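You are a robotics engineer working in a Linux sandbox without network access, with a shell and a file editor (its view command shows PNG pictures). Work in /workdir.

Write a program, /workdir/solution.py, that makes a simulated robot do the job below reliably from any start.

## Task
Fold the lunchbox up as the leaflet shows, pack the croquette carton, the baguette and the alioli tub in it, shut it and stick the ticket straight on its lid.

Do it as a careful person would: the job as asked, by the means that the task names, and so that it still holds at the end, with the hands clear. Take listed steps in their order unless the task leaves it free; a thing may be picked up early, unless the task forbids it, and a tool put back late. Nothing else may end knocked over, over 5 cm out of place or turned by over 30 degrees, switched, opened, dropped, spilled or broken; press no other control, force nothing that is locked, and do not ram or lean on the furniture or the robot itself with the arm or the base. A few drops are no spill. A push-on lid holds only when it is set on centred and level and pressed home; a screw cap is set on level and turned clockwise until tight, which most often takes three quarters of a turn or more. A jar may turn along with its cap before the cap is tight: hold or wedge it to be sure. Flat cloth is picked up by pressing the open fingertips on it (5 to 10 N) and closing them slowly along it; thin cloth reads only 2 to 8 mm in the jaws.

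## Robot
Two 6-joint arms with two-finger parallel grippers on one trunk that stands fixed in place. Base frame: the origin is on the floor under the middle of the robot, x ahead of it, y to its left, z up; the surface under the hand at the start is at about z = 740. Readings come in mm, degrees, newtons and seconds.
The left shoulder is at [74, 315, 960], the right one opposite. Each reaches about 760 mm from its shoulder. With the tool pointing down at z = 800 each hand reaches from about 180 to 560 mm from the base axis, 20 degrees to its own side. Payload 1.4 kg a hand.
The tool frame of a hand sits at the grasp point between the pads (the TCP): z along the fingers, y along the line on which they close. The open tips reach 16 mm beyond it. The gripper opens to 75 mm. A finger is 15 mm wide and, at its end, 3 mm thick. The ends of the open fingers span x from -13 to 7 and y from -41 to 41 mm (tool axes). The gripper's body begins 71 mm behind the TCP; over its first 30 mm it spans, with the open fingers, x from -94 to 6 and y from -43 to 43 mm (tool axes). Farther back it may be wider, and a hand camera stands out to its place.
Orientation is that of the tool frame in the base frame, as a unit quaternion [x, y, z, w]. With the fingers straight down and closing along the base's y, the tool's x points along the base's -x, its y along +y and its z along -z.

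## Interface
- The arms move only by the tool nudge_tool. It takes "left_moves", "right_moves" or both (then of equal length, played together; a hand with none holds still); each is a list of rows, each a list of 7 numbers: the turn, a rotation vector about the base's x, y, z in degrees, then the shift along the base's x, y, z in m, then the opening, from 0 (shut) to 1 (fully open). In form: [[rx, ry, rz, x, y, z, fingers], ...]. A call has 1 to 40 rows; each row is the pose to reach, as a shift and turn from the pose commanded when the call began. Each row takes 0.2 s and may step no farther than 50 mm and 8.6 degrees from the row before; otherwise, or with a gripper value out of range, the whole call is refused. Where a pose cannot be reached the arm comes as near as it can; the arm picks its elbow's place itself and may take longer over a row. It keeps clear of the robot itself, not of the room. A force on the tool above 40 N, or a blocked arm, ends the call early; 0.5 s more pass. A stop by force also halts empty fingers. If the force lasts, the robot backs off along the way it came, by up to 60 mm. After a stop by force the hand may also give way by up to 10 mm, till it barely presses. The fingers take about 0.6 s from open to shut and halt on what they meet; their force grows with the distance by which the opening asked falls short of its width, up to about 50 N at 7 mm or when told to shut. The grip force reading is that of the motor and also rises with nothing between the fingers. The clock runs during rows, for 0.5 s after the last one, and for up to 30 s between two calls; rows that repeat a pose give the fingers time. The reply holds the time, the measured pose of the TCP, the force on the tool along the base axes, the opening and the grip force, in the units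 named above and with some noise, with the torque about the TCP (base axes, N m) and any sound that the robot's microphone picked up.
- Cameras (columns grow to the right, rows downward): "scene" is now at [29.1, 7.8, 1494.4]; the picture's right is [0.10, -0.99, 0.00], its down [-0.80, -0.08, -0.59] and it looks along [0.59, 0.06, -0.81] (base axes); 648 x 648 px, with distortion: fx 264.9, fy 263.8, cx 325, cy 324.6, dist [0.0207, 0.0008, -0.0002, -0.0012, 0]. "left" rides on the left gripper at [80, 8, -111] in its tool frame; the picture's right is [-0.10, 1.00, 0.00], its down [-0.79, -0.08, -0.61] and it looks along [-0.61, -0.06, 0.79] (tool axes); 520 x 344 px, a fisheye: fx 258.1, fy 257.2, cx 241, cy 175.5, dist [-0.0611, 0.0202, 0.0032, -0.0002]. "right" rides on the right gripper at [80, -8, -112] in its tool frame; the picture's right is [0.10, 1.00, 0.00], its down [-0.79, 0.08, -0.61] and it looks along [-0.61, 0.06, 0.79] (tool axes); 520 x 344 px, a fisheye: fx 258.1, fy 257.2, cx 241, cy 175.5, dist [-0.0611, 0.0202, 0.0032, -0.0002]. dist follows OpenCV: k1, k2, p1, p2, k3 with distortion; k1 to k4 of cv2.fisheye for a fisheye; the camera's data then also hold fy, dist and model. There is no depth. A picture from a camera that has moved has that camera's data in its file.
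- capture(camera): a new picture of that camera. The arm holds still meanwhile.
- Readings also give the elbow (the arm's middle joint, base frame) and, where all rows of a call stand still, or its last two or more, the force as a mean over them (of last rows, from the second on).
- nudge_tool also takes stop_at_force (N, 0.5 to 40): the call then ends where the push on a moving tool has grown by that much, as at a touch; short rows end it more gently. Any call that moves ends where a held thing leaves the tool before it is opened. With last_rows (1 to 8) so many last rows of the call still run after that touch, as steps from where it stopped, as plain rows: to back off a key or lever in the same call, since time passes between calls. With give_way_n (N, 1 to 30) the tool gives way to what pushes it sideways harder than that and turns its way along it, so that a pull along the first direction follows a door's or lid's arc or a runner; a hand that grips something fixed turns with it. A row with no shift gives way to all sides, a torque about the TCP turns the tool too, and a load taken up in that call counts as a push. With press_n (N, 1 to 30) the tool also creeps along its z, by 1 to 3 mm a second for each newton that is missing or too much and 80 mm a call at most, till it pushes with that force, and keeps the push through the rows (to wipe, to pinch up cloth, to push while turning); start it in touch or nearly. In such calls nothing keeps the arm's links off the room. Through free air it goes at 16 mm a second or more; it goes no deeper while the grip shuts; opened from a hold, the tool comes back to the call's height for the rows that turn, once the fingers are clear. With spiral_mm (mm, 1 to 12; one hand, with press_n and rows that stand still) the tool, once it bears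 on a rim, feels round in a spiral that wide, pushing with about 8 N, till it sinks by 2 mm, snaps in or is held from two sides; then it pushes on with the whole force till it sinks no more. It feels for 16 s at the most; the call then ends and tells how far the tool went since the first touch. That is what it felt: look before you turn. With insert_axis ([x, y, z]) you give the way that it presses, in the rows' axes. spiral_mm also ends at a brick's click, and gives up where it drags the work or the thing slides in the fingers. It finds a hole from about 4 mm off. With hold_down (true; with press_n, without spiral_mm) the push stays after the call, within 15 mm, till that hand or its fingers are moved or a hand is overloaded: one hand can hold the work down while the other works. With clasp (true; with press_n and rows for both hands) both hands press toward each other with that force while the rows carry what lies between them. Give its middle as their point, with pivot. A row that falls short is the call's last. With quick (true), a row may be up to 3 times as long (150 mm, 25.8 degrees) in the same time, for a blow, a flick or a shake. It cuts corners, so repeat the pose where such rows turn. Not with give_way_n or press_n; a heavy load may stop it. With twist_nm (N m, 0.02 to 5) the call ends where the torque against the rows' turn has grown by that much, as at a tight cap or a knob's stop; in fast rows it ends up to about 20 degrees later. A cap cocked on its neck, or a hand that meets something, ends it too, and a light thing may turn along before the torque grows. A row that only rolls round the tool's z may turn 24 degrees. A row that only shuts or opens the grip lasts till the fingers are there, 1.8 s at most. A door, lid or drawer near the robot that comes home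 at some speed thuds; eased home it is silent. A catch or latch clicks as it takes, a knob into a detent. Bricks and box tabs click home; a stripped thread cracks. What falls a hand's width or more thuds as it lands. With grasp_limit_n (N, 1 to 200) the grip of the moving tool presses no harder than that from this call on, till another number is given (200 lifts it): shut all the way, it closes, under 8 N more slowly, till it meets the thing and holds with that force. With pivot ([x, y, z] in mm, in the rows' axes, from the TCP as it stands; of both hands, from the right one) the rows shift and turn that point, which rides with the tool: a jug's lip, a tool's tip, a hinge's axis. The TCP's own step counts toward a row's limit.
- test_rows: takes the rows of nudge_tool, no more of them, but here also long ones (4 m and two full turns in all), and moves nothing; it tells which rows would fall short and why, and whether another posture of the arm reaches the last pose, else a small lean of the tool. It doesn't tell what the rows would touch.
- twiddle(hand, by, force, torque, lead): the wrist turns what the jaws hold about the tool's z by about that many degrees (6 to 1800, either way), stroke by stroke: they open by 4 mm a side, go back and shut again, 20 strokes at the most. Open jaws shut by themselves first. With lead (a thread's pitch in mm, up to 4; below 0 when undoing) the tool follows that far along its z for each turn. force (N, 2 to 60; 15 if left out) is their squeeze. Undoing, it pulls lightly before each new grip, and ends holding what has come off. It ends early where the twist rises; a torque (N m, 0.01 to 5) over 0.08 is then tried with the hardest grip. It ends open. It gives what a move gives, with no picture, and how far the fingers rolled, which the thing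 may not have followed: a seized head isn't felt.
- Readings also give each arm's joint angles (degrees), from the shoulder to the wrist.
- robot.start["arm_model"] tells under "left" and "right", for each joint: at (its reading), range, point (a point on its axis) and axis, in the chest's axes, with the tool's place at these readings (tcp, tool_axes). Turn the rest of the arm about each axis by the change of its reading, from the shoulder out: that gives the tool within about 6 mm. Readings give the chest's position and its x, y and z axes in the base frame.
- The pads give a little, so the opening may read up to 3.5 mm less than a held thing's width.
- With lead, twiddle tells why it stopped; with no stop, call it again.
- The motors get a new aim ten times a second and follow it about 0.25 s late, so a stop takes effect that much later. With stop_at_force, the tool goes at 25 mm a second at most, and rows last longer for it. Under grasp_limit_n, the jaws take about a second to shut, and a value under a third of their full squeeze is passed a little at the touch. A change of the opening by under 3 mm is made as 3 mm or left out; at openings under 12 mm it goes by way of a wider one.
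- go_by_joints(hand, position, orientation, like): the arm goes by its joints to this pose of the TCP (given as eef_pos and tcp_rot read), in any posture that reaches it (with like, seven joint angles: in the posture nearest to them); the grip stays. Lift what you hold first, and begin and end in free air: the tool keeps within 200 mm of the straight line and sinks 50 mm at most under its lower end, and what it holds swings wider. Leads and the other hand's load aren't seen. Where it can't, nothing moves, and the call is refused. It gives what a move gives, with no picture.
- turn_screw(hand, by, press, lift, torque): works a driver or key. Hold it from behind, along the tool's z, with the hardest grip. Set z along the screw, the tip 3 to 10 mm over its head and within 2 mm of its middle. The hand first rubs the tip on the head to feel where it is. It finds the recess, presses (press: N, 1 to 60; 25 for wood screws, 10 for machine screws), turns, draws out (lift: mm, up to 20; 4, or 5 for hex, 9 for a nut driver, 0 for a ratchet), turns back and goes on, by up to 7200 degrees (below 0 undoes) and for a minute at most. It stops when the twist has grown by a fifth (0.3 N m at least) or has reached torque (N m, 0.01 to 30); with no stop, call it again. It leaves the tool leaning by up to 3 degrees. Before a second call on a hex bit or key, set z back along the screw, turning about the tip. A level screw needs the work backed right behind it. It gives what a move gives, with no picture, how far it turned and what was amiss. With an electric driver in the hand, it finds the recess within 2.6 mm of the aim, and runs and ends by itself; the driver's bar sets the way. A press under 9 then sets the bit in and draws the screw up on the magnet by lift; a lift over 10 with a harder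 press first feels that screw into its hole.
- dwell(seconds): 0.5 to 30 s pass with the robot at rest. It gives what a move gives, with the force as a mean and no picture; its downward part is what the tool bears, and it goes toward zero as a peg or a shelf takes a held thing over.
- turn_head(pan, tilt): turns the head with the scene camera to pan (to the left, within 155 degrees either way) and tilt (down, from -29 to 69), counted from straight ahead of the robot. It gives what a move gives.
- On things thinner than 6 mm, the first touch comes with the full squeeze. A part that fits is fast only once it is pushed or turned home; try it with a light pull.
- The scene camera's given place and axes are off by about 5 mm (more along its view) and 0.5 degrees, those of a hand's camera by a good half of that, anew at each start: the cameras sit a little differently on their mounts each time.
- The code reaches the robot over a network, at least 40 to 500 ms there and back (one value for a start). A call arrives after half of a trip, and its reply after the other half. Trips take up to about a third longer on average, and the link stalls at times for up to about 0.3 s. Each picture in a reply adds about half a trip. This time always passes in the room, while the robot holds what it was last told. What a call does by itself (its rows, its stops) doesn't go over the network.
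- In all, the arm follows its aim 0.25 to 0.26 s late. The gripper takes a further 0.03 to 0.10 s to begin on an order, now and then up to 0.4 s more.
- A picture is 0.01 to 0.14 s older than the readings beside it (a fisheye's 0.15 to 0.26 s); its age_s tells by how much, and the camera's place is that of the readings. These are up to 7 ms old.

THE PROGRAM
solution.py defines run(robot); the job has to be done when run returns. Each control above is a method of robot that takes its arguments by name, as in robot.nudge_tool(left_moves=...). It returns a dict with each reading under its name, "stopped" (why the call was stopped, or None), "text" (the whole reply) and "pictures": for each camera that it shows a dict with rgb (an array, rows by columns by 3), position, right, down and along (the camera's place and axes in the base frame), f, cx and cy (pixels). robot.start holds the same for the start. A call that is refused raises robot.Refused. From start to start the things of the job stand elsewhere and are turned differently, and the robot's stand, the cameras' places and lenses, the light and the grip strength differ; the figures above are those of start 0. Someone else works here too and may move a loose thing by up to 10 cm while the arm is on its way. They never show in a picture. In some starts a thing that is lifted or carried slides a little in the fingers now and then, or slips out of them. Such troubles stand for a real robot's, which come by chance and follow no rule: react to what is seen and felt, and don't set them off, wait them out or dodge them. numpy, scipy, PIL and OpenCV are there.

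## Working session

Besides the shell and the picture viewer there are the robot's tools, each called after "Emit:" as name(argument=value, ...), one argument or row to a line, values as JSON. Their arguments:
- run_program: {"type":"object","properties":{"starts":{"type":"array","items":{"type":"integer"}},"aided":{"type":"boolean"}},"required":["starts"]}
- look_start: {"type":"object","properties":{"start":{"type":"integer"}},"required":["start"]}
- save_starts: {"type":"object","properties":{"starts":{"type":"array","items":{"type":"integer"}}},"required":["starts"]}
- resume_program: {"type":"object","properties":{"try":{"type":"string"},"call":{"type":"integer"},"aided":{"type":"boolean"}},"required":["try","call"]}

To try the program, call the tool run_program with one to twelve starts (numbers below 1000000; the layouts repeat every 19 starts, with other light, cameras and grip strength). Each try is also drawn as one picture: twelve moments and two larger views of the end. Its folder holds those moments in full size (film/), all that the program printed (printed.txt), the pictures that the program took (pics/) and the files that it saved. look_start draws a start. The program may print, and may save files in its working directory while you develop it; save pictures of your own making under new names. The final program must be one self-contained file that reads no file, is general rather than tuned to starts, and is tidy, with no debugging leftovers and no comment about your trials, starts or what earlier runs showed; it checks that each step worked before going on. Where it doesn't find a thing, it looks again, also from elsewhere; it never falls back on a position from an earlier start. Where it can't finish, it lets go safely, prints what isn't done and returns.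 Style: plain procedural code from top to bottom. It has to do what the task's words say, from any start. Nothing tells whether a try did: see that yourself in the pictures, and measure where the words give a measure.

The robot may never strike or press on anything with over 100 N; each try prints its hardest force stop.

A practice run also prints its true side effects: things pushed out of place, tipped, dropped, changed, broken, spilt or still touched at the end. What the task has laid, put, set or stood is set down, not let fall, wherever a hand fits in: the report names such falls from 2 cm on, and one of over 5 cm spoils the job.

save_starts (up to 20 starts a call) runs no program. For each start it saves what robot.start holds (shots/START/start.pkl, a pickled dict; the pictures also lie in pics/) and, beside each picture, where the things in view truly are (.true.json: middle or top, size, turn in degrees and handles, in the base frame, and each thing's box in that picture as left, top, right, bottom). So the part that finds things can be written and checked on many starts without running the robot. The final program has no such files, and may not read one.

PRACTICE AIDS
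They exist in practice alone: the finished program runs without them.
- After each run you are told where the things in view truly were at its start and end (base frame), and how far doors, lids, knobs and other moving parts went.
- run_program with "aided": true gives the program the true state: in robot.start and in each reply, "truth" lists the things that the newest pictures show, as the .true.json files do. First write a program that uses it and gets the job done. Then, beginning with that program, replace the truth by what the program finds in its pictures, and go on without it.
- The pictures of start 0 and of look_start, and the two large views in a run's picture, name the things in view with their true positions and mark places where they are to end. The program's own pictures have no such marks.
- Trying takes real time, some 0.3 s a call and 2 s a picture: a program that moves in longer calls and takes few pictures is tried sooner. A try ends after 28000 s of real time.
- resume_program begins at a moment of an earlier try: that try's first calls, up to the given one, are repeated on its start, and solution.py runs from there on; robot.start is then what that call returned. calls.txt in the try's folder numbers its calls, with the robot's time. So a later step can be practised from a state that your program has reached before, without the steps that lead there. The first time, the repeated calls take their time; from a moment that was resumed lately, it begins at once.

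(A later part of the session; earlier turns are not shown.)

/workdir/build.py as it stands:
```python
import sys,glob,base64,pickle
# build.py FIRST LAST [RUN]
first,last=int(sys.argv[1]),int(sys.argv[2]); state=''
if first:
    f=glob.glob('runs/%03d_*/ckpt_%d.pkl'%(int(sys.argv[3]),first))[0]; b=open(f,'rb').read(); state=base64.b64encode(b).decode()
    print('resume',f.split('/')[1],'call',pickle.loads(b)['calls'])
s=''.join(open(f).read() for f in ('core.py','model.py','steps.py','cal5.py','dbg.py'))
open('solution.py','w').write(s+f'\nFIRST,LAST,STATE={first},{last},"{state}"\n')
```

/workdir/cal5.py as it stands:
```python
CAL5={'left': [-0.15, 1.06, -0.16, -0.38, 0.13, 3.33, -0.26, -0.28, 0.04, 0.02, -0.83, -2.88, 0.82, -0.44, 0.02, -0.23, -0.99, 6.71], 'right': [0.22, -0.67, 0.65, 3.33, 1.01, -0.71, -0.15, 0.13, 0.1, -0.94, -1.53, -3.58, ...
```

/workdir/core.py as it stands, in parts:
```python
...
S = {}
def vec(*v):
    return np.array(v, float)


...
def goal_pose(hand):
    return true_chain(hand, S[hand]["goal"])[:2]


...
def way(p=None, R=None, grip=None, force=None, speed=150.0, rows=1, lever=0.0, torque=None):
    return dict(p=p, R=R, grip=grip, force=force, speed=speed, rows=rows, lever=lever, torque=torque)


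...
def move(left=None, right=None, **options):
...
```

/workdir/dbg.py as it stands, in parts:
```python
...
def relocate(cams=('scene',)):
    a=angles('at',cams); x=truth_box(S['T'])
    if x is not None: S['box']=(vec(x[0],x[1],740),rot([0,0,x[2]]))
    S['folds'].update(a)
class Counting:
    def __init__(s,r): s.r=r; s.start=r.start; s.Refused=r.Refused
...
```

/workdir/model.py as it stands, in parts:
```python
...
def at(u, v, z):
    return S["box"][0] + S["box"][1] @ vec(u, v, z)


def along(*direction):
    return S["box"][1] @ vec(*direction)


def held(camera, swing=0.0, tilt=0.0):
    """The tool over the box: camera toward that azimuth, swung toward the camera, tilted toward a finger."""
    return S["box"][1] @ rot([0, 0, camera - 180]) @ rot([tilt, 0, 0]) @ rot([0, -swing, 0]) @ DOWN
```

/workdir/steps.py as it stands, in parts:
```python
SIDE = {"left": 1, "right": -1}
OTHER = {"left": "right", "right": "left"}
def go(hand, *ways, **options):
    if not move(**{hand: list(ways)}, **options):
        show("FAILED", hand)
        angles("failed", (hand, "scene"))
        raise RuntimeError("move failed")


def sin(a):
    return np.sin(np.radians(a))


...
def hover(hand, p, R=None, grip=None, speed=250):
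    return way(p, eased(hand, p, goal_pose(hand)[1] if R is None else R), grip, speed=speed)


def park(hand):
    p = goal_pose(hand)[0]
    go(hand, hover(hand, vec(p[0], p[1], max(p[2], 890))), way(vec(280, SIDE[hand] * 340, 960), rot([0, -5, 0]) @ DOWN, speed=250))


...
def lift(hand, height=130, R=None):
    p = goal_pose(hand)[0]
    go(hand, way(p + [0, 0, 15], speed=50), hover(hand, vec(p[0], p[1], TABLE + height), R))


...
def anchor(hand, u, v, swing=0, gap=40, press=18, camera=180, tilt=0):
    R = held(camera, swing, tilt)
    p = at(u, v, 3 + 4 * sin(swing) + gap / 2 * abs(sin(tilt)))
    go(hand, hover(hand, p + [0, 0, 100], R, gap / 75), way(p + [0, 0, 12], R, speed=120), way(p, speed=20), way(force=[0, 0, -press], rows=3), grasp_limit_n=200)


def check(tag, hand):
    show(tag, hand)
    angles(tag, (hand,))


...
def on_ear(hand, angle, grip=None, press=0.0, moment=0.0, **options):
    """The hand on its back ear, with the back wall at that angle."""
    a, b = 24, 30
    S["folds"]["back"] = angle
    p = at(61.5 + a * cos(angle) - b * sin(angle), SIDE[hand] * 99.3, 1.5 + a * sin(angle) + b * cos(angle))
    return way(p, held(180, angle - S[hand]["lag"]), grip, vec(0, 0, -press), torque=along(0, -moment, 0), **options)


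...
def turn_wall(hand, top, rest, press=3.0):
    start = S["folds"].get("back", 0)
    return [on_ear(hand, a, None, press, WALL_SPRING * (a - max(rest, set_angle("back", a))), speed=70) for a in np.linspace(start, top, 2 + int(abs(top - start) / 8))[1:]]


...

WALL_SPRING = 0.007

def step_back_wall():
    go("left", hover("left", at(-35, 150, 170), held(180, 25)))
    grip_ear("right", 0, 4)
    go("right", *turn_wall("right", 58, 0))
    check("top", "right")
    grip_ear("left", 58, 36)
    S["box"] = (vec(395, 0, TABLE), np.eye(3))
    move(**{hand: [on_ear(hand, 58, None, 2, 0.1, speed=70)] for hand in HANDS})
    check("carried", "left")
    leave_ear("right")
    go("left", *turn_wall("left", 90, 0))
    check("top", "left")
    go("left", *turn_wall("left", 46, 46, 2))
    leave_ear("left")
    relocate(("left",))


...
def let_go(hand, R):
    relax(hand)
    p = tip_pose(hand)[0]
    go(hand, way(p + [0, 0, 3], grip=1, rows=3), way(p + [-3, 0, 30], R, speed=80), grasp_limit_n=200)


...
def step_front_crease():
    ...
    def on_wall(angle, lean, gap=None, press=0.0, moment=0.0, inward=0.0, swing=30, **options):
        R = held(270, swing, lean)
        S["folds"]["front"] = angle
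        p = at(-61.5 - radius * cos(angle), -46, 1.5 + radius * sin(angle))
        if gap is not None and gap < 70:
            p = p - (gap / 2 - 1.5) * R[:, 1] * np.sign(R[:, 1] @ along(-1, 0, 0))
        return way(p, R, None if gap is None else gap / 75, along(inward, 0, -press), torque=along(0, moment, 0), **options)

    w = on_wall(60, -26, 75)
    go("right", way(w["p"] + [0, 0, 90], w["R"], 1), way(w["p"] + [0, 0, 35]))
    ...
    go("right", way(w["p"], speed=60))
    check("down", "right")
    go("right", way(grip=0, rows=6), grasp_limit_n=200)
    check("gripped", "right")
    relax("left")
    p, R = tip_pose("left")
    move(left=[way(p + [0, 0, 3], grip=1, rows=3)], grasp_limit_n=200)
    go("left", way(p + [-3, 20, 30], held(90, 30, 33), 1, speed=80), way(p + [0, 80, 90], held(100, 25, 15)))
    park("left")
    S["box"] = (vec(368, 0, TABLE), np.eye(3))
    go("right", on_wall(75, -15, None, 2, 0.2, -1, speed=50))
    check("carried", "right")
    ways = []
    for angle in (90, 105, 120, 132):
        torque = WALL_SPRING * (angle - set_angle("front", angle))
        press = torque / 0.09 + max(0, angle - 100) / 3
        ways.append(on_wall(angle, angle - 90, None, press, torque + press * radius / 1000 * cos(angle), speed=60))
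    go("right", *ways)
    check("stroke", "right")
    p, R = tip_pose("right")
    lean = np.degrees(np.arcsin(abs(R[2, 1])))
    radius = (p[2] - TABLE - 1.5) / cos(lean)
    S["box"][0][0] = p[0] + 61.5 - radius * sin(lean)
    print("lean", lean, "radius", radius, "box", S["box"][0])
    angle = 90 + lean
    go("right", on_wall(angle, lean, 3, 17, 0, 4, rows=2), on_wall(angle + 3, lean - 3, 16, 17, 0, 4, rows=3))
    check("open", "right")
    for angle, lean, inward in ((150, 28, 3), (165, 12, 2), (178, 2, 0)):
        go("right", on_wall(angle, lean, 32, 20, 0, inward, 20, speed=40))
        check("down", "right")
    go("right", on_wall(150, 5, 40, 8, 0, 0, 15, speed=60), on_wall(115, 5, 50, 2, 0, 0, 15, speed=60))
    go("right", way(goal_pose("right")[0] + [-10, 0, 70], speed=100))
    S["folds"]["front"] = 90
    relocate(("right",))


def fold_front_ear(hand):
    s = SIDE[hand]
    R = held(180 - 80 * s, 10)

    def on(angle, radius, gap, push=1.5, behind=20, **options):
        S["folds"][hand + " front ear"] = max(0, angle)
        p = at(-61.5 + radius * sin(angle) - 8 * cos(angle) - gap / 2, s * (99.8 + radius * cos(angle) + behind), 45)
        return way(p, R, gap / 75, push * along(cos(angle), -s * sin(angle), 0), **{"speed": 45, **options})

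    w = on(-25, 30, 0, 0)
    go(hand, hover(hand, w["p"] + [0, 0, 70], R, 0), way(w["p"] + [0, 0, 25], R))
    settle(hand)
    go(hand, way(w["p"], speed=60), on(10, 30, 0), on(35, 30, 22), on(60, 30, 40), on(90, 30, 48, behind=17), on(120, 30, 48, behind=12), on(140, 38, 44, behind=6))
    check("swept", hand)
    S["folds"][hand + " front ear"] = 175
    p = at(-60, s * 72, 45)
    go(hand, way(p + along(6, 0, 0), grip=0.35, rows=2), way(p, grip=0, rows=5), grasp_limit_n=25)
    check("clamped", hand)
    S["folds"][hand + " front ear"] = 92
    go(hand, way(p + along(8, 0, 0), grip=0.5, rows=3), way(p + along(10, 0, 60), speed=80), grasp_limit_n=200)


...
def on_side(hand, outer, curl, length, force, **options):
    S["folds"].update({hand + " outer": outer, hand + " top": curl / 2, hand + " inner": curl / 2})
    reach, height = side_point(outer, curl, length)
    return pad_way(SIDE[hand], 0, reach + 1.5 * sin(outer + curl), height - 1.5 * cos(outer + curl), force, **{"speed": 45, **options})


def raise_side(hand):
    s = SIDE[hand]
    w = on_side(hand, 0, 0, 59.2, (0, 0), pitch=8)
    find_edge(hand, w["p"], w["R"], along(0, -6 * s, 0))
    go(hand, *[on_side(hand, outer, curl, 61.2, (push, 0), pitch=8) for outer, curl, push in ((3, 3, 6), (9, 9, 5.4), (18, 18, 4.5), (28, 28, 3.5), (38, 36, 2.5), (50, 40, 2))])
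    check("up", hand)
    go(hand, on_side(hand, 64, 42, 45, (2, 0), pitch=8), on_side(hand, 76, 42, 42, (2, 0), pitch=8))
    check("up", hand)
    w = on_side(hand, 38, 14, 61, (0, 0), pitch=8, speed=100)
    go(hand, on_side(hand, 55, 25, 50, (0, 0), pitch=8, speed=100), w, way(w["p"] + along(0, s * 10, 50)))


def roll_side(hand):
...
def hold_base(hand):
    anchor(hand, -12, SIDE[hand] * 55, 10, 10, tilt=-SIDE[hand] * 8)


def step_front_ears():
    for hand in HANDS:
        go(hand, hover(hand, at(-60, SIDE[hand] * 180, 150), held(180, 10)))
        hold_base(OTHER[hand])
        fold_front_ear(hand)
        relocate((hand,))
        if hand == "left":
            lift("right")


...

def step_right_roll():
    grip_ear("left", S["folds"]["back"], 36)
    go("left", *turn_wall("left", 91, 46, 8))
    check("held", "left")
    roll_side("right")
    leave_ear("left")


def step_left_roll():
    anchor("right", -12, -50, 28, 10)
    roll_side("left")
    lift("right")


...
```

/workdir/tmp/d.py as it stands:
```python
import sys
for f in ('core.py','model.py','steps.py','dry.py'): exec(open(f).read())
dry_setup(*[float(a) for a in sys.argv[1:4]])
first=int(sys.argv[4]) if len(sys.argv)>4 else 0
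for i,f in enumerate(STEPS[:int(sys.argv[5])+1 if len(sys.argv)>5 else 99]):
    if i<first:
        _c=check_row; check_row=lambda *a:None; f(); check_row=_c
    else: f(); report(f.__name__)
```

```bash
cd /workdir && python3 - <<'E'
s=open('steps.py').read()
s=s.replace("    a, b = 24, 30\n","    a, b = 33, 30\n")
s=s.replace('''way(p + along(10, 0, 60), speed=80), grasp_limit_n=200)''','''way(p + along(10, s * 10, 35), speed=80), way(p + along(10, s * 60, 70), held(180 - 50 * s, 10)), grasp_limit_n=200)''')
s=s.replace('''    anchor("right", -12, -50, 28, 10)
    roll_side("left")
    lift("right")
''','''    p = at(-5, -99.8, 38)
    go("right", way(p + along(-10, 0, 60), held(180, 28), 0.5), way(p, speed=60), way(grip=0, rows=4), way(force=[0, 0, -6], rows=2))
    roll_side("left")
    go("right", way(grip=0.5, rows=3), way(p + along(-10, 0, 60)))
''')
s=s.replace('''    go(hand, on_side(hand, 55, 25, 50, (0, 0), pitch=8, speed=100), w, way(w["p"] + along(0, s * 10, 50)))''','''    go(hand, on_side(hand, 55, 25, 50, (0, 0), pitch=8, speed=100), w, way(w["p"] + along(0, s * 10, 50)))
    S["folds"].update({hand + " outer": 38, hand + " top": 7, hand + " inner": 7})''')
open('steps.py','w').write(s)
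E
python3 tmp/d.py 337 2 -2 2 8 | grep -v " 0 finger"; python3 build.py 1 2 24
```

```text
== step_back_wall t=93 l:[ 26 -10  79 -33  87  26]..[ 39  47 138  57 121  36] r:[ 24   2  58 -31  73  24]..[ 45  54 145  76 125  32]
== step_front_lift t=146 r:[ -9  -7 110  40  89  -9]..[ 30   2 117  71 102  27] l:[ 26   3  72  21  52 -64]..[ 51  59 126  77 101  22]
     left base 6 finger [-81.  84.  26.]
lean 41.99812602448183 radius 41.998605659700004 box [368.   0. 740.]
== step_front_crease t=182 r:[ -4 -16  70 -22  45 -61]..[ 49  61 147  73  91 -10] l:[ -9 -16  84 -29  52 -64]..[ 43  53 161  71  89  -9]
     left base 5 finger [-81.  84.  27.]
     left front 5 finger [-81.  84.  26.]
     left left front ear 8 finger [-81.  84.  26.]
     right right back ear 0 rail [-24. -46.  25.]
     both LIMIT 8 [-82.  87.  32. -83. -46.  38.]
     left PLATE 7 rail [-84. 104.  56.]
== step_front_ears t=227 l:[  0  -6 102  21  83 -46]..[ 44  36 131  65  94  36] r:[ 25   3  97  21  76 -46]..[ 44  36 131  50  94  36]
     left left back ear 7 finger [-12.  55.   4.]
     right right back ear 7 finger [-12. -55.   4.]
     both LIMIT -3 [-12.  55.   4. -52. -72.  45.]
== step_raise_sides t=274 r:[ 13 -11  95  20  86 -12]..[ 35  36 130  51 102  36] l:[13  9 95 20 86 14]..[ 35  35 121  51  93  36]
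     left left front ear 8 finger [-12.  55.   4.]
     left left back ear 7 finger [-12.  55.   4.]
     left left inner 3 finger [ -0. 115. 112.]
     right right front ear 8 finger [-12. -55.   4.]
     right right back ear 7 finger [-12. -55.   4.]
     right right inner 3 finger [  -0. -115.  112.]
     both LIMIT 7 [-12.  55.   4.  -0. -62. 111.]
== step_right_roll t=301 l:[ 24  -3  83 -36  91  24]..[ 46  42 145  56 126  32] r:[  7 -11 124   1  78  16]..[ 39  24 144  29 109  35]
     left left front ear 4 finger [31. 99. 34.]
== step_left_roll t=321 r:[ 38  12 123   9 107  35]..[ 39  22 127  23 107  36] l:[  7  -8 124   1  78  16]..[ 39  24 144  33 109  35]
     right right outer 2 finger [  -5. -100.   38.]
     right right inner 2 finger [  -5. -100.   38.]
resume 024_start5 call 10
```

Emit:
resume_program(
  try="024_start5",
  call=10,
  aided=true,
)

```text
start 5: the program ran to its end; ended at 97 s after 59 calls; force stops 0; side effects: none; picture: runs/044_start5/film.png
truly, at the start (base frame, mm): lunchbox middle [352.0, 15.0, 741.0], turned -94.0 degrees; croquette carton middle [649.0, 225.0, 756.0], turned -86.0 degrees; lunchbox inside top [356.0, 14.0, 743.0], turned -94.0 degrees; baguette middle [661.0, 354.0, 755.0], turned 151.0 degrees; alioli tub middle [465.0, 390.0, 762.0], turned 42.0 degrees; ticket middle [598.0, -298.0, 815.0], turned -98.0 degrees; lunchbox left inner wall middle [365.0, 218.0, 741.0], turned to 0.0 degrees (shut 90.0, open 0.0); lunchbox right front ear middle [252.0, -107.0, 741.0], turned to -0.0 degrees (shut 90.0, open 0.0); lunchbox left wall top middle [363.0, 184.0, 741.0], turned to 0.0 degrees (shut 90.0, open 0.0); lunchbox left outer wall middle [361.0, 149.0, 741.0], turned to 0.0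 degrees (shut 90.0, open 0.0); lunchbox front wall middle [260.0, 21.0, 741.0], turned to 0.0 degrees (shut 90.0, open 0.0); lunchbox right outer wall middle [343.0, -120.0, 741.0], turned to 0.0 degrees (shut 90.0, open 0.0); lunchbox right wall top middle [341.0, -155.0, 741.0], turned to 0.0 degrees (shut 90.0, open 0.0); lunchbox left back ear middle [452.0, 136.0, 741.0], turned to 0.0 degrees (shut 90.0, open 0.0); lunchbox left front ear middle [269.0, 148.0, 741.0], turned to -0.0 degrees (shut 90.0, open 0.0); lunchbox right inner wall middle [339.0, -189.0, 741.0], turned to 0.0 degrees (shut 90.0, open 0.0)
truly, at the end (base frame, mm): lunchbox middle [405.0, -2.0, 742.0], turned -90.0 degrees; croquette carton middle [649.0, 225.0, 756.0], turned -86.0 degrees; lunchbox inside top [409.0, -2.0, 743.0], turned -90.0 degrees; baguette middle [661.0, 354.0, 755.0], turned 151.0 degrees; alioli tub middle [465.0, 390.0, 762.0], turned 42.0 degrees; ticket middle [598.0, -298.0, 815.0], turned -98.0 degrees; lunchbox right front ear middle [314.0, -130.0, 742.0], turned to 0.0 degrees (shut 90.0, open 0.0); lunchbox left front ear middle [312.0, 125.0, 742.0], turned to 0.4 degrees (shut 90.0, open 0.0); lunchbox left wall top middle [403.0, 168.0, 742.0], turned to 0.0 degrees (shut 90.0, open 0.0); lunchbox right outer wall middle [405.0, -137.0, 742.0], turned to 0.0 degrees (shut 90.0, open 0.0); lunchbox left outer wall middle [404.0, 133.0, 742.0], turned to 0.4 degrees (shut 90.0, open 0.0); lunchbox right wall top middle [406.0, -172.0, 742.0], turned to 0.0 degrees (shut 90.0, open 0.0); lunchbox right back ear middle [474.0, -101.0, 782.0], turned to 90.4 degrees (shut 90.0, open 0.0); lunchbox left inner wall middle [403.0, 202.0, 742.0], turned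 to -0.0 degrees (shut 90.0, open 0.0); lunchbox left back ear middle [473.0, 99.0, 782.0], turned to 89.8 degrees (shut 90.0, open 0.0); lunchbox right inner wall middle [406.0, -206.0, 742.0], turned to 0.0 degrees (shut 90.0, open 0.0)
truly, parts that move: lunchbox left inner wall turns from 90 (shut) to 0 (open) degrees: 0 at the start, 0 to 0 on the way, -0 at the end; lunchbox right front ear turns from 90 (shut) to 0 (open) degrees: -0 at the start, -0 to -0 on the way, 0 at the end; lunchbox left wall top turns from 90 (shut) to 0 (open) degrees: 0 at the start, 0 to 0 on the way, 0 at the end; lunchbox left outer wall turns from 90 (shut) to 0 (open) degrees: 0 at the start, 0 to 0.4 on the way, 0.4 at the end; lunchbox front wall turns from 90 (shut) to 0 (open) degrees: 0 at the start, 0 to 0 on the way, 0 at the end; lunchbox right outer wall turns from 90 (shut) to 0 (open) degrees: 0 at the start, 0 to 0 on the way, 0 at the end; lunchbox right wall top turns from 90 (shut) to 0 (open) degrees: 0 at the start, 0 to 0 on the way, 0 at the end; lunchbox left back ear turns from 90 (shut) to 0 (open) degrees: 0 at the start, 0 to 172 on the way, 89.8 at the end
===== 1 step_back_ears call 10
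  ## at #11 [337.2   2.4  -2.2]  
edge t=27 l tip [ 85.1 115.9   6.4] err [-2.9 -1.3  2.4] rot 0.8 F [1. 5. 3.] M [22.  7. -6.] gap 75.0
up t=30 l tip [85.5 76.4 61.1] err [-2.5 -0.8  2.4] rot 0.7 F [-5.  3.  2.] M [10. -5.  1.] gap 75.0
  ## up #22 [337.1   2.3  -2.2]  LBE=73
flat t=33 l tip [83.5 55.8 13.8] err [-4.5  6.6 -1.5] rot 1.7 F [-1.  2. 10.] M [16. -3.  0.] gap 24.6
  ## flat #24 [337.1   2.3  -2.2]  LBE=172
  ## at #27 [337.1   2.3  -2.2]  LBE=92
edge t=54 r tip [  87.5 -115.1    7.8] err [-0.5  2.1  3.9] rot 0.7 F [ 0. -7.  1.] M [-17.   5.   3.] gap 75.0
up t=58 r tip [ 86.5 -75.3  62.4] err [-1.5  1.9  3.7] rot 0.9 F [-4. -4.  2.] M [-10.  -4.   2.] gap 75.0
  ## up #38 [337.1   2.3  -2.2]  LBE=92 RBE=74
flat t=61 r tip [ 83.8 -55.6  13.6] err [-4.2 -6.5 -1.7] rot 1.5 F [-1. -2. 10.] M [-17.   4.  -2.] gap 24.6
  ## flat #40 [337.1   2.6  -2.2]  LBE=92 RBE=172
  ## at #43 [337.1   2.6  -2.2]  LBE=92 RBE=92
===== 2 step_back_wall call 43
  ## at #44 [337.1   2.6  -2.2]  LBE=92 RBE=92
gripped t=74 r tip [ 95.5 -99.1  35.8] err [1.  0.2 4.3] rot 0.2 F [3. 1. 2.] M [-5. -0.  1.] gap 2.1
  ## gripped #52 [337.1   1.1  -2.2]  RBE=90
top t=78 r tip [ 50.3 -99.3  46.9] err [-3.3 -0.   1.5] rot 1.2 F [-2. -1.  9.] M [-9. 27.  3.] gap 2.1
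  ## top #54 [333.4   2.   -0.9]  back=58 LBE=92 RBE=91
gripped t=84 l tip [ 51.2 100.6  48.6] err [-2.3  1.3  3.2] rot 0.4 F [1. 1. 1.] M [ 2. 10.  2.] gap 2.1
  ## gripped #60 [335.1   2.   -1.1]  back=58 LBE=89 RBE=91
carried t=86 l tip [ 52.7 101.4  47.6] err [-0.9  2.1  2.2] rot 0.6 F [-4.  3.  4.] M [-10.  16.   6.] gap 2.1
  ## carried #62 [393.9  -0.1   0.6]  back=58 LBE=89 RBE=90
top t=91 l tip [30.5 99.4 37.8] err [-1.   0.1  3.3] rot 0.7 F [-1. -0.  7.] M [ 5. 17. -1.] gap 2.1
  ## top #65 [395.7  -0.8  -0.1]  back=91 LBE=90
  ## at #68 [404.7  -1.7   0.2]  LBE=90 RBE=90
  ## at #69 [404.7  -1.7   0.2]  LBE=90 RBE=90
```

```bash
cd /workdir && python3 - <<'E'
s=open('steps.py').read()
s=s.replace('''    go(hand, way(p + [0, 0, 3], grip=1, rows=3), way(p + [-3, 0, 30], R, speed=80), grasp_limit_n=200)''','''    move(**{hand: [way(p + [0, 0, 3], grip=1, rows=3)]}, grasp_limit_n=200)
    go(hand, way(p + [-3, 0, 30], R, 1, speed=80))''')
open('steps.py','w').write(s)
E
python3 build.py 3 5 44
```

```text
resume 044_start5 call 68
```

Emit:
resume_program(
  try="044_start5",
  call=68,
  aided=true,
)

```text
start 5: the program crashed; ended at 220 s after 92 calls; force stops 0; side effects: none; picture: runs/045_start5/film.png
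truly, at the start (base frame, mm): lunchbox middle [352.0, 15.0, 741.0], turned -94.0 degrees; croquette carton middle [649.0, 225.0, 756.0], turned -86.0 degrees; lunchbox inside top [356.0, 14.0, 743.0], turned -94.0 degrees; baguette middle [661.0, 354.0, 755.0], turned 151.0 degrees; alioli tub middle [465.0, 390.0, 762.0], turned 42.0 degrees; ticket middle [598.0, -298.0, 815.0], turned -98.0 degrees; lunchbox left inner wall middle [365.0, 218.0, 741.0], turned to 0.0 degrees (shut 90.0, open 0.0); lunchbox right front ear middle [252.0, -107.0, 741.0], turned to -0.0 degrees (shut 90.0, open 0.0); lunchbox left wall top middle [363.0, 184.0, 741.0], turned to 0.0 degrees (shut 90.0, open 0.0); lunchbox left outer wall middle [361.0, 149.0, 741.0], turned to 0.0 degrees (shut 90.0, open 0.0); lunchbox front wall middle [260.0, 21.0, 741.0], turned to 0.0 degrees (shut 90.0, open 0.0); lunchbox right outer wall middle [343.0, -120.0, 741.0], turned to 0.0 degrees (shut 90.0, open 0.0); lunchbox right wall top middle [341.0, -155.0, 741.0], turned to 0.0 degrees (shut 90.0, open 0.0); lunchbox left back ear middle [452.0, 136.0, 741.0], turned to 0.0 degrees (shut 90.0, open 0.0); lunchbox left front ear middle [269.0, 148.0, 741.0], turned to -0.0 degrees (shut 90.0, open 0.0); lunchbox right inner wall middle [339.0, -189.0, 741.0], turned to 0.0 degrees (shut 90.0, open 0.0)
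truly, at the end (base frame, mm): lunchbox middle [404.0, -112.0, 764.0], turned 161.0 degrees; croquette carton middle [649.0, 225.0, 756.0], turned -86.0 degrees; lunchbox inside top [403.0, -116.0, 764.0], turned 161.0 degrees; baguette middle [661.0, 354.0, 755.0], turned 151.0 degrees; alioli tub middle [465.0, 390.0, 762.0], turned 42.0 degrees; lunchbox right front ear middle [303.0, -13.0, 817.0], turned to -1.3 degrees (shut 90.0, open 0.0); lunchbox front wall middle [424.0, -54.0, 818.0], turned to 61.3 degrees (shut 90.0, open 0.0); lunchbox right outer wall middle [276.0, -69.0, 765.0], turned to 0.5 degrees (shut 90.0, open 0.0); lunchbox right wall top middle [243.0, -57.0, 765.0], turned to 0.7 degrees (shut 90.0, open 0.0); lunchbox right back ear middle [281.0, -163.0, 769.0], turned to 89.2 degrees (shut 90.0, open 0.0); lunchbox right inner wall middle [211.0, -47.0, 766.0], turned to 0.8 degrees (shut 90.0, open 0.0); lunchbox back wall middle [375.0, -196.0, 742.0], turned to 21.3 degrees (shut 90.0, open 0.0); lunchbox left front ear middle [544.0, -95.0, 817.0], turned to -0.6 degrees (shut 90.0, open 0.0); lunchbox left back ear middle [471.0, -227.0, 769.0], turned to 89.2 degrees (shut 90.0, open 0.0); lunchbox left outer wall middle [532.0, -156.0, 765.0], turned to 0.7 degrees (shut 90.0, open 0.0); lunchbox right lid wing middle [236.0, -246.0, 742.0], turned to 1.2 degrees (shut 90.0, open 0.0)
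truly, parts that move: lunchbox left inner wall turns from 90 (shut) to 0 (open) degrees: 0 at the start, 0 to 0 on the way, 0 at the end; lunchbox right front ear turns from 90 (shut) to 0 (open) degrees: -0 at the start, -5.8 to -0 on the way, -1.3 at the end; lunchbox left wall top turns from 90 (shut) to 0 (open) degrees: 0 at the start, 0 to 0 on the way, 0 at the end; lunchbox left outer wall turns from 90 (shut) to 0 (open) degrees: 0 at the start, 0 to 2.7 on the way, 0.7 at the end; lunchbox front wall turns from 90 (shut) to 0 (open) degrees: 0 at the start, 0 to 139 on the way, 61.3 at the end; lunchbox right outer wall turns from 90 (shut) to 0 (open) degrees: 0 at the start, 0 to 4.1 on the way, 0.5 at the end; lunchbox right wall top turns from 90 (shut) to 0 (open) degrees: 0 at the start, 0 to 1.2 on the way, 0.7 at the end; lunchbox left back ear turns from 90 (shut) to 0 (open) degrees: 0 at the start, 0 to 172 on the way, 89.2 at the end
0784 box [376.6   0.  740. ]
open t=183 r tip [-32.9 -48.7  18.1] err [-3.3 -2.7 -7. ] rot 1.0 F [-1.  2. 12.] M [ 6. 34.  2.] gap 16.8
  ## open #133 [372.2   1.   -0.7]  back=36 front=139 LBE=90 LFE=-5 RBE=90 RFE=-5
down t=185 r tip [-30.8 -48.4  12.7] err [-15.5  -2.4  -1.3] rot 3.3 F [-1.  1. 16.] M [-3. 28.  2.] gap 31.5
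  ## down #135 [373.4   0.6  -0.3]  back=36 front=134 LBE=90 LFE=-1 RBE=90 RFE=-1
down t=187 r tip [-36.1 -49.4   9.5] err [-25.9  -3.4   1. ] rot 6.2 F [-0.  1. 18.] M [ 2. 45.  9.] gap 32.4
  ## down #137 [373.4   0.6  -0.3]  back=36 front=135 LBE=90 LFE=-2 RBE=90 RFE=-2
down t=188 r tip [-43.4 -49.4   5.8] err [-34.8  -3.4   3.4] rot 7.7 F [-0.  1. 21.] M [-6. 34.  3.] gap 32.7
  ## down #139 [373.4   0.6  -0.3]  back=36 front=135 LBE=90 LFE=-2 RBE=90 RFE=-2
  ## at #142 [403.6  -1.    1.3] tilt 35 back=35 front=74 LBE=90 LFE=-1 RBE=90 RFE=-1
===== 5 step_front_ears call 142
  ## at #143 [403.4  -1.    1.3] tilt 35 back=35 front=74 LBE=90 LFE=-1 RBE=90 RFE=-1
swept t=210 l tip [-62.6  79.7  43.8] err [-9.6  3.  -1.2] rot 2.8 F [-2.  5.  1.] M [-27.  -9.   9.] gap 44.4
  ## swept #152 [486.   23.8 -45.3] tilt 4 back=5 front=116 LBE=90 LFE=-2 LO=2 RBE=89 RFE=-6 RI=1 RO=4 RT=1
clamped t=212 l tip [-60.7  79.7  43.2] err [-0.7  7.7 -1.8] rot 2.0 F [ 3. -0. -1.] M [-15.  -4.   8.] gap 9.6
  ## clamped #154 [486.   23.8 -45.3] tilt 4 back=5 front=116 LBE=90 LFE=-3 LO=2 RBE=89 RFE=-6 RI=1 RO=4 RT=1
  ## at #156 [486.   23.8 -45.3] tilt 4 back=5 front=118 LBE=90 LFE=-3 LO=3 RBE=89 RFE=-6 RI=1 RO=4 RT=1
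   >> 219.7 stopped in row 7 (right hand): the held thing left the tool; the commanded pose is now the measured one
FAILED t=220 r tip [ -47.4 -167.3  144.9] err [0. 0. 0.] rot 0.0 F [ 0. -0. -1.] M [-1.  1. -3.] gap 12.6
  ## failed #160 [ 403.8 -112.2  -89.9] tilt 21 back=21 front=61 LBE=89 LFE=-1 LO=1 RBE=89 RFE=-1 RI=1 RT=1 RW=1
Traceback (most recent call last):
  File "solution.py", line 738, in run
    STEPS[i]()
    ~~~~~~~~^^
  File "solution.py", line 650, in step_front_ears
    go(hand, hover(hand, at(-60, SIDE[hand] * 180, 150), held(180, 10)))
    ~~^^^^^^^^^^^^^^^^^^^^^^^^^^^^^^^^^^^^^^^^^^^^^^^^^^^^^^^^^^^^^^^^^^
  File "solution.py", line 305, in go
    raise RuntimeError("move failed")
RuntimeError: move failed
```

```bash
cd /workdir && head -32 runs/045_start5/printed.txt | cut -c1-150; cat tmp/sheet.py; ls runs/045_start5/pics/*.png | xargs -n1 basename | tr '\n' ' '
```

```text
===== 3 step_front_lift call 68
  ## at #69 [404.7  -1.7   0.2]  LBE=90 RBE=90
shut t=111 l tip [-92.   85.1   0.8] err [-2.5  1.1 -1.3] rot 0.4 F [-1.  1. 24.] M [  5. -89.   2.] gap 69.3
top t=114 l tip [-86.1  84.7  14.9] err [ 1.8 -0.  -2.4] rot 1.4 F [-3.  0. 22.] M [  1. -82.  -2.] gap 67.8
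  ## top #81 [404.4  -1.8   0.3]  back=37 front=28 LBE=90 RBE=90
  ## at #85 [404.2  -1.6   0.5]  back=37 front=8 LBE=90 RBE=90
shut t=129 l tip [-91.   84.7   1.7] err [-2.1  0.7 -1.6] rot 0.2 F [-3.  0. 24.] M [  7. -87.  -4.] gap 68.7
top t=134 l tip [-80.6  84.8  21.3] err [ 1.2  0.4 -3.2] rot 0.9 F [-4.  0. 22.] M [ 25. -57.  11.] gap 61.8
  ## top #97 [404.8  -1.6   0.5]  back=36 front=50 LBE=90 RBE=90
  ## at #101 [406.8  -1.8   0. ]  back=36 front=22 LBE=90 RBE=90
shut t=149 l tip [-87.   84.2   1.6] err [-2.1  0.2 -1.7] rot 0.1 F [-0. -1. 22.] M [  6. -84.   1.] gap 69.6
top t=154 l tip [-77.1  82.5  19.7] err [-0.7 -1.6 -4.9] rot 0.4 F [-3. -1. 20.] M [ 13. -39.   2.] gap 50.4
  ## top #113 [407.8  -2.4   0.1]  back=36 front=72 LBE=90 RBE=90
===== 4 step_front_crease call 113
  ## at #114 [407.8  -2.4   0.1]  back=36 front=72 LBE=90 RBE=90
down t=163 r tip [-84.8 -48.6  37.4] err [-2.3 -2.6 -0.5] rot 0.8 F [ 1. -0.  2.] M [-5.  3. -1.] gap 74.7
  ## down #121 [407.9  -2.3  -0. ]  front=72 LBE=90 RBE=90
gripped t=166 r tip [-78.3 -44.1  42.2] err [4.2 1.9 4.3] rot 1.4 F [-1. -2.  6.] M [-9. 75.  1.] gap 3.3
  ## gripped #123 [407.4  -2.6  -0.3]  front=68 LBE=90 RBE=90
carried t=178 r tip [-68.6 -43.7  43.5] err [3.8 2.3 1.4] rot 0.8 F [ 0.  0. -1.] M [ 19. -31.  -8.] gap 2.7
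  ## carried #129 [373.4   0.4  -0.3]  back=36 front=73 LBE=90 RBE=90
stroke t=182 r tip [-27.5 -45.3  30.5] err [ 5.9  0.7 -2.2] rot 1.5 F [-1.  1. 17.] M [-32.  41.   3.] gap 2.7
  ## stroke #131 [371.8   1.   -0.7]  back=36 front=133 LBE=90 RBE=90
lean 41.16807199928568 radius 38.506535971970784 box [376.6   0.  740. ]
open t=183 r tip [-32.9 -48.7  18.1] err [-3.3 -2.7 -7. ] rot 1.0 F [-1.  2. 12.] M [ 6. 34.  2.] gap 16.8
  ## open #133 [372.2   1.   -0.7]  back=36 front=139 LBE=90 LFE=-5 RBE=90 RFE=-5
down t=185 r tip [-30.8 -48.4  12.7] err [-15.5  -2.4  -1.3] rot 3.3 F [-1.  1. 16.] M [-3. 28.  2.] gap 31.5
  ## down #135 [373.4   0.6  -0.3]  back=36 front=134 LBE=90 LFE=-1 RBE=90 RFE=-1
down t=187 r tip [-36.1 -49.4   9.5] err [-25.9  -3.4   1. ] rot 6.2 F [-0.  1. 18.] M [ 2. 45.  9.] gap 32.4
  ## down #137 [373.4   0.6  -0.3]  back=36 front=135 LBE=90 LFE=-2 RBE=90 RFE=-2
down t=188 r tip [-43.4 -49.4   5.8] err [-34.8  -3.4   3.4] rot 7.7 F [-0.  1. 21.] M [-6. 34.  3.] gap 32.7
  ## down #139 [373.4   0.6  -0.3]  back=36 front=135 LBE=90 LFE=-2 RBE=90 RFE=-2
import sys,glob,cv2,numpy as np,os
# usage: sheet.py run [cams] [first] [last] [cols]
run=sorted(glob.glob('runs/%03d_*'%int(sys.argv[1])))[0]
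cams=sys.argv[2] if len(sys.argv)>2 else 'srl'
fs=[f for f in sorted(glob.glob(run+'/pics/*.png'),key=lambda f:int(os.path.basename(f).split('_')[0])) if os.path.basename(f).split('_')[1][0] in cams and not os.path.basename(f).startswith('000')]
a=int(sys.argv[3]) if len(sys.argv)>3 else 0; b=int(sys.argv[4]) if len(sys.argv)>4 else 999
cols=int(sys.argv[5]) if len(sys.argv)>5 else 4
print(len(fs),'pics'); fs=fs[a:b]
import json
ims=[]
for f in fs:
    im=cv2.imread(f)
    if 'scene' in f:
        c=json.load(open(f[:-3]+'json')); X=(np.array([380,0,780])-c['position'])@np.c_[c['right'],c['down'],c['along']]
        x,y=int(c['cx']+c['f']*X[0]/X[2]),int(c['cy']+c['f']*X[1]/X[2])
        im=im[y-80:y+70,x-100:x+100]; im=cv2.resize(im,(400,300),interpolation=cv2.INTER_CUBIC)
    else: im=cv2.resize(im[::-1,::-1][:,30:490],(400,300),interpolation=cv2.INTER_AREA)
    cv2.putText(im,os.path.basename(f)[:-4],(4,16),0,0.55,(0,0,255),2); ims.append(im)
while len(ims)%cols: ims.append(ims[0]*0)
cv2.imwrite('tmp/a.png',np.vstack([np.hstack(ims[i:i+cols]) for i in range(0,len(ims),cols)]))
087_left.png 088_scene.png 102_left.png 107_left.png 121_left.png 126_left.png 140_left.png 141_scene.png 149_right.png 151_right.png 158_right.png 160_right.png 163_right.png 165_right.png 167_right.png 169_right.png 172_right.png 173_scene.png 183_left.png 185_left.png 188_left.png 191_right.png 192_scene.png 
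```

```bash
cd /workdir
python3 - <<'E'
s=open('steps.py').read()
s=s.replace("WALL_SPRING = 0.007","WALL_SPRING = 0.006")
a=s.index('    angle = 90 + lean\n'); b=s.index('def fold_front_ear')
s=s[:a]+'''    angle = 90 + lean
    go("right", on_wall(angle, lean, 3, 11, 0, 3, rows=2), on_wall(angle + 4, lean - 4, 12, 11, 0, 3, rows=3))
    check("open", "right")
    for angle, lean, gap, inward in ((140, 16, 24, 3), (155, 5, 32, 3), (178, -4, 38, 0)):
        go("right", on_wall(angle, lean, gap, 13, 0, inward, 25, speed=40))
        check("down", "right")
    go("right", on_wall(150, 0, 40, 6, 0, 1, 25, speed=60), on_wall(120, 0, 44, 1, 0, 1, 25, speed=60), on_wall(85, 0, 44, 0, 0, 0, 25, speed=60))
    go("right", way(goal_pose("right")[0] + [-10, -10, 70], speed=100))
    S["folds"]["front"] = 90
    relocate(("right",))


'''+s[b:]
s=s.replace('''torque=along(0, moment, 0), **options)

    w = on_wall(60''','''torque=along(0, moment, 0), lever=np.sign(R[:, 1] @ along(-1, 0, 0)) * (gap or 0) / 2, **options)

    w = on_wall(60''')
s=s.replace('''    park("left")
    S["box"] = (vec(368''','''    go("left", hover("left", at(-10, 190, 150), held(180, 10)))
    S["box"] = (vec(368''')
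s=s.replace('''    check("carried", "right")
    ways = []''','''    check("carried", "right")
    hold_base("left")
    ways = []''')
s=s.replace("press = torque / 0.09 + max(0, angle - 100) / 3","press = torque / 0.09 + max(0, angle - 100) / 5")
s=s.replace("anchor(hand, -12, SIDE[hand] * 55, 10, 10, tilt=-SIDE[hand] * 8)","anchor(hand, 20, SIDE[hand] * 55, 10, 10, 14, tilt=-SIDE[hand] * 8)")
s=s.replace('''    S["box"][0][0] = p[0] + 61.5 - radius * sin(lean)
''','''    S["box"][0][0] += 0.5 * (p[0] + 61.5 - radius * sin(lean) - S["box"][0][0])
''')
a=s.index('def step_front_ears'); b=s.index('def step_right_roll')
s=s[:a]+'''def swap_anchor(hand):
    lift(OTHER[hand])
    go(OTHER[hand], hover(OTHER[hand], at(-30, SIDE[OTHER[hand]] * 190, 150), held(180, 10)))
    hold_base(hand)


def step_front_ears():
    fold_front_ear("right")
    relocate(("right",))
    swap_anchor("right")
    fold_front_ear("left")
    relocate(("left",))


def step_raise_sides():
    raise_side("left")
    relocate(("left",))
    swap_anchor("left")
    raise_side("right")
    relocate(("right",))
    lift("left")
    go("right", hover("right", at(-30, -200, 170), held(180, 30)))


'''+s[b:]
s=s.replace('''turn_wall("left", 46, 46, 2))''','''turn_wall("left", 38, 38, 2))''').replace('''turn_wall("left", 91, 46, 8))''','''turn_wall("left", 91, 0, 8))''')
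open('steps.py','w').write(s)
s=open('dbg.py').read()
s=s.replace('''    S['folds'].update(a)''','''    S['folds'].update(a)
    if x is not None and S['T']['lunchbox']['tilt']>6: raise RuntimeError('tipped')''')
open('dbg.py','w').write(s)
E
python3 tmp/d.py 337 2 -2 4 8 | grep -v " 0 finger"; python3 build.py 4 5 45
```

```text
lean 41.99812602448183 radius 41.998605659700004 box [368.   0. 740.]
== step_front_crease t=188 r:[ -4 -16  70 -22  45 -61]..[ 49  61 147  73  91 -10] l:[ 18 -10  84 -29  52 -64]..[ 43  53 161  67  93  34]
     left base 5 finger [-81.  84.  27.]
     left front 5 finger [-81.  84.  26.]
     left left front ear 8 finger [-81.  84.  26.]
     left left back ear 4 finger [20. 55.  4.]
     right right back ear 1 rail [-27. -46.  28.]
     both LIMIT -5 [ 20.  55.   4. -20. -46.  38.]
     left PLATE 7 rail [-84. 104.  56.]
== step_front_ears t=224 r:[ 33   5  94  25  75 -46]..[ 44  41 131  44  89  34] l:[ 21   5  90  26  83 -46]..[ 44  40 131  51  94  34]
     left left back ear 4 finger [20. 55.  4.]
     right right back ear 4 finger [ 20. -55.   4.]
     both LIMIT 1 [ 20.  55.   4. -55. -72.  45.]
== step_raise_sides t=271 l:[ 13  13  90  20  86 -12]..[ 34  41 121  51  89  34] r:[ 13 -11  90  20  86  14]..[ 34  40 130  51 102  34]
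     left left back ear 4 finger [20. 55.  4.]
     left left inner 3 finger [ -0. 115. 112.]
     right right back ear 4 finger [ 20. -55.   4.]
     right right inner 3 finger [  -0. -115.  112.]
     both LIMIT -1 [ 20.  55.   4.  -0. -62. 111.]
== step_right_roll t=298 l:[ 26  -3  63 -36  89  26]..[ 46  50 145  71 126  32] r:[  7 -11 124   1  78  16]..[ 39  24 144  29 109  35]
     left left front ear 4 finger [31. 99. 34.]
== step_left_roll t=318 r:[ 38  12 123   9 107  35]..[ 39  22 127  23 107  36] l:[  7  -8 124   1  78  16]..[ 39  24 144  33 109  35]
     right right outer 2 finger [  -5. -100.   38.]
     right right inner 2 finger [  -5. -100.   38.]
resume 045_start5 call 113
```

Emit:
resume_program(
  try="045_start5",
  call=113,
  aided=true,
)

```text
start 5: the program ran to its end; ended at 233 s after 57 calls; force stops 0; side effects: menu box is still touched; picture: runs/046_start5/film.png
truly, at the start (base frame, mm): lunchbox middle [352.0, 15.0, 741.0], turned -94.0 degrees; croquette carton middle [649.0, 225.0, 756.0], turned -86.0 degrees; lunchbox inside top [356.0, 14.0, 743.0], turned -94.0 degrees; baguette middle [661.0, 354.0, 755.0], turned 151.0 degrees; alioli tub middle [465.0, 390.0, 762.0], turned 42.0 degrees; ticket middle [598.0, -298.0, 815.0], turned -98.0 degrees; lunchbox left inner wall middle [365.0, 218.0, 741.0], turned to 0.0 degrees (shut 90.0, open 0.0); lunchbox right front ear middle [252.0, -107.0, 741.0], turned to -0.0 degrees (shut 90.0, open 0.0); lunchbox left wall top middle [363.0, 184.0, 741.0], turned to 0.0 degrees (shut 90.0, open 0.0); lunchbox left outer wall middle [361.0, 149.0, 741.0], turned to 0.0 degrees (shut 90.0, open 0.0); lunchbox front wall middle [260.0, 21.0, 741.0],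 turned to 0.0 degrees (shut 90.0, open 0.0); lunchbox right outer wall middle [343.0, -120.0, 741.0], turned to 0.0 degrees (shut 90.0, open 0.0); lunchbox right wall top middle [341.0, -155.0, 741.0], turned to 0.0 degrees (shut 90.0, open 0.0); lunchbox left back ear middle [452.0, 136.0, 741.0], turned to 0.0 degrees (shut 90.0, open 0.0); lunchbox left front ear middle [269.0, 148.0, 741.0], turned to -0.0 degrees (shut 90.0, open 0.0); lunchbox right inner wall middle [339.0, -189.0, 741.0], turned to 0.0 degrees (shut 90.0, open 0.0)
truly, at the end (base frame, mm): lunchbox middle [377.0, -1.0, 741.0], turned -88.0 degrees; croquette carton middle [649.0, 225.0, 756.0], turned -86.0 degrees; lunchbox inside top [381.0, -1.0, 743.0], turned -88.0 degrees; baguette middle [661.0, 354.0, 755.0], turned 151.0 degrees; alioli tub middle [465.0, 390.0, 762.0], turned 42.0 degrees; ticket middle [598.0, -298.0, 815.0], turned -98.0 degrees; lunchbox right back ear middle [450.0, -99.0, 781.0], turned to 90.4 degrees (shut 90.0, open 0.0); lunchbox right front ear middle [339.0, -104.0, 776.0], turned to 86.4 degrees (shut 90.0, open 0.0); lunchbox right outer wall middle [381.0, -136.0, 742.0], turned to 0.0 degrees (shut 90.0, open 0.0); lunchbox back wall middle [464.0, 1.0, 760.0], turned to 35.2 degrees (shut 90.0, open 0.0); lunchbox left front ear middle [334.0, 98.0, 776.0], turned to 88.3 degrees (shut 90.0, open 0.0); lunchbox front wall middle [309.0, -3.0, 772.0], turned to 78.8 degrees (shut 90.0, open 0.0); lunchbox right wall top middle [382.0, -171.0, 742.0], turned to 1.2 degrees (shut 90.0, open 0.0); lunchbox left outer wall middle [373.0, 134.0, 742.0], turned to 0.6 degrees (shut 90.0, open 0.0); lunchbox left wall top middle [372.0, 168.0, 742.0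], turned to -0.0 degrees (shut 90.0, open 0.0); lunchbox right inner wall middle [383.0, -205.0, 742.0], turned to -0.0 degrees (shut 90.0, open 0.0)
truly, parts that move: lunchbox left inner wall turns from 90 (shut) to 0 (open) degrees: 0 at the start, 0 to 0 on the way, -0 at the end; lunchbox right front ear turns from 90 (shut) to 0 (open) degrees: -0 at the start, -3.4 to 169.9 on the way, 86.4 at the end; lunchbox left wall top turns from 90 (shut) to 0 (open) degrees: 0 at the start, 0 to 0 on the way, -0 at the end; lunchbox left outer wall turns from 90 (shut) to 0 (open) degrees: 0 at the start, 0 to 0.7 on the way, 0.6 at the end; lunchbox front wall turns from 90 (shut) to 0 (open) degrees: 0 at the start, 0 to 136.5 on the way, 78.8 at the end; lunchbox right outer wall turns from 90 (shut) to 0 (open) degrees: 0 at the start, 0 to 0 on the way, 0 at the end; lunchbox right wall top turns from 90 (shut) to 0 (open) degrees: 0 at the start, 0 to 1.2 on the way, 1.2 at the end; lunchbox left back ear turns from 90 (shut) to 0 (open) degrees: 0 at the start, 0 to 89.8 on the way, 89.7 at the end
 3.3
  ## gripped #123 [407.9  -2.3  -0. ]  front=68 LBE=90 RBE=90
carried t=177 r tip [-68.2 -43.2  44.2] err [4.1 2.8 2.2] rot 1.1 F [ 0. -0.  0.] M [ 19. -28.  -4.] gap 2.7
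  ## carried #129 [374.9  -0.9  -0.6]  front=73 LBE=90 RBE=90
stroke t=185 r tip [-27.3 -44.7  32.8] err [6.1 1.3 0.1] rot 1.5 F [-1. -1. 12.] M [-23.  22.   5.] gap 2.7
  ## stroke #132 [373.2  -1.   -0.7]  back=36 front=132 LBE=90 RBE=90
lean 41.10564404210886 radius 41.59954709864662 box [371.4   0.  740. ]
open t=186 r tip [-31.3 -50.   20.7] err [-2.9 -4.  -7.4] rot 1.1 F [-1.  2.  6.] M [ 2. 22.  0.] gap 12.9
  ## open #134 [373.2  -1.   -0.7]  back=36 front=135 LBE=90 LFE=-2 RBE=90 RFE=-2
down t=188 r tip [-27.4 -50.1  19.9] err [-7.8 -4.1 -5.4] rot 2.0 F [-1.  2.  8.] M [-1. 31.  2.] gap 24.3
  ## down #136 [373.2  -1.   -0.7]  back=36 front=136 LBE=90 LFE=-2 RBE=90 RFE=-2
down t=190 r tip [-25.5 -51.   18.2] err [-16.1  -5.    0.3] rot 3.7 F [-2.  1. 13.] M [-4. 41. 11.] gap 33.0
  ## down #138 [373.2  -1.   -0.7]  back=36 front=136 LBE=90 LFE=-3 RBE=90 RFE=-3
down t=191 r tip [-40.2 -52.6   5.4] err [-37.8  -6.6   1.2] rot 8.1 F [-3. -0. 18.] M [-6. 19.  2.] gap 39.6
  ## down #140 [373.2  -1.   -0.7]  back=36 front=99 LBE=90 LFE=-1 RBE=90 RFE=-1
  ## at #143 [378.8  -2.    2.1]  back=35 front=78 LBE=90 LFE=-1 RBE=90 RFE=-1
===== 5 step_front_ears call 143
  ## at #144 [378.8  -2.    2.1]  back=35 front=78 LBE=90 LFE=-1 RBE=90 RFE=-1
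swept t=204 r tip [-60.5 -79.7  44.8] err [-7.5 -3.  -0.2] rot 1.4 F [-3. -3.  2.] M [-2. -6. -3.] gap 44.1
  ## swept #151 [378.4  -1.2   1.9]  back=35 front=81 LBE=90 LFE=-1 LO=1 RBE=90 RFE=130 RT=1
clamped t=206 r tip [-62.3 -73.9  43.5] err [-2.3 -1.9 -1.5] rot 0.8 F [ 2.  1. -0.] M [-2.  4.  8.] gap 10.2
  ## clamped #153 [378.4  -1.2   1.9]  back=35 front=90 LBE=90 LFE=-1 LO=1 RBE=90 RFE=170 RT=1
  ## at #155 [377.4  -1.2   1.4]  back=35 front=79 LBE=90 LFE=-1 LO=1 RFE=86 RT=1
swept t=228 l tip [-56.3  75.6  45.9] err [-3.4 -1.1  0.9] rot 0.8 F [-2.  4.  2.] M [-1. -6.  2.] gap 44.1
  ## swept #165 [377.4  -1.2   1.4]  back=35 front=81 LBE=90 LFE=130 LO=1 RBE=90 RFE=86 RT=1
clamped t=230 l tip [-61.4  72.1  47.8] err [-1.4  0.1  2.8] rot 0.7 F [ 3. -0.  1.] M [-23.   2. -42.] gap 7.8
  ## clamped #167 [377.   -1.4   1.6]  back=35 front=90 LBE=90 LFE=172 LO=1 RBE=90 RFE=86 RT=1
  ## at #169 [377.2  -1.4   1.6]  back=35 front=79 LFE=88 LO=1 RBE=90 RFE=86 RT=1
  ## at #170 [377.2  -1.4   1.6]  back=35 front=79 LFE=88 LO=1 RBE=90 RFE=86 RT=1
```

```bash
cd /workdir; python3 build.py 6 7 46
```

```text
resume 046_start5 call 169
```

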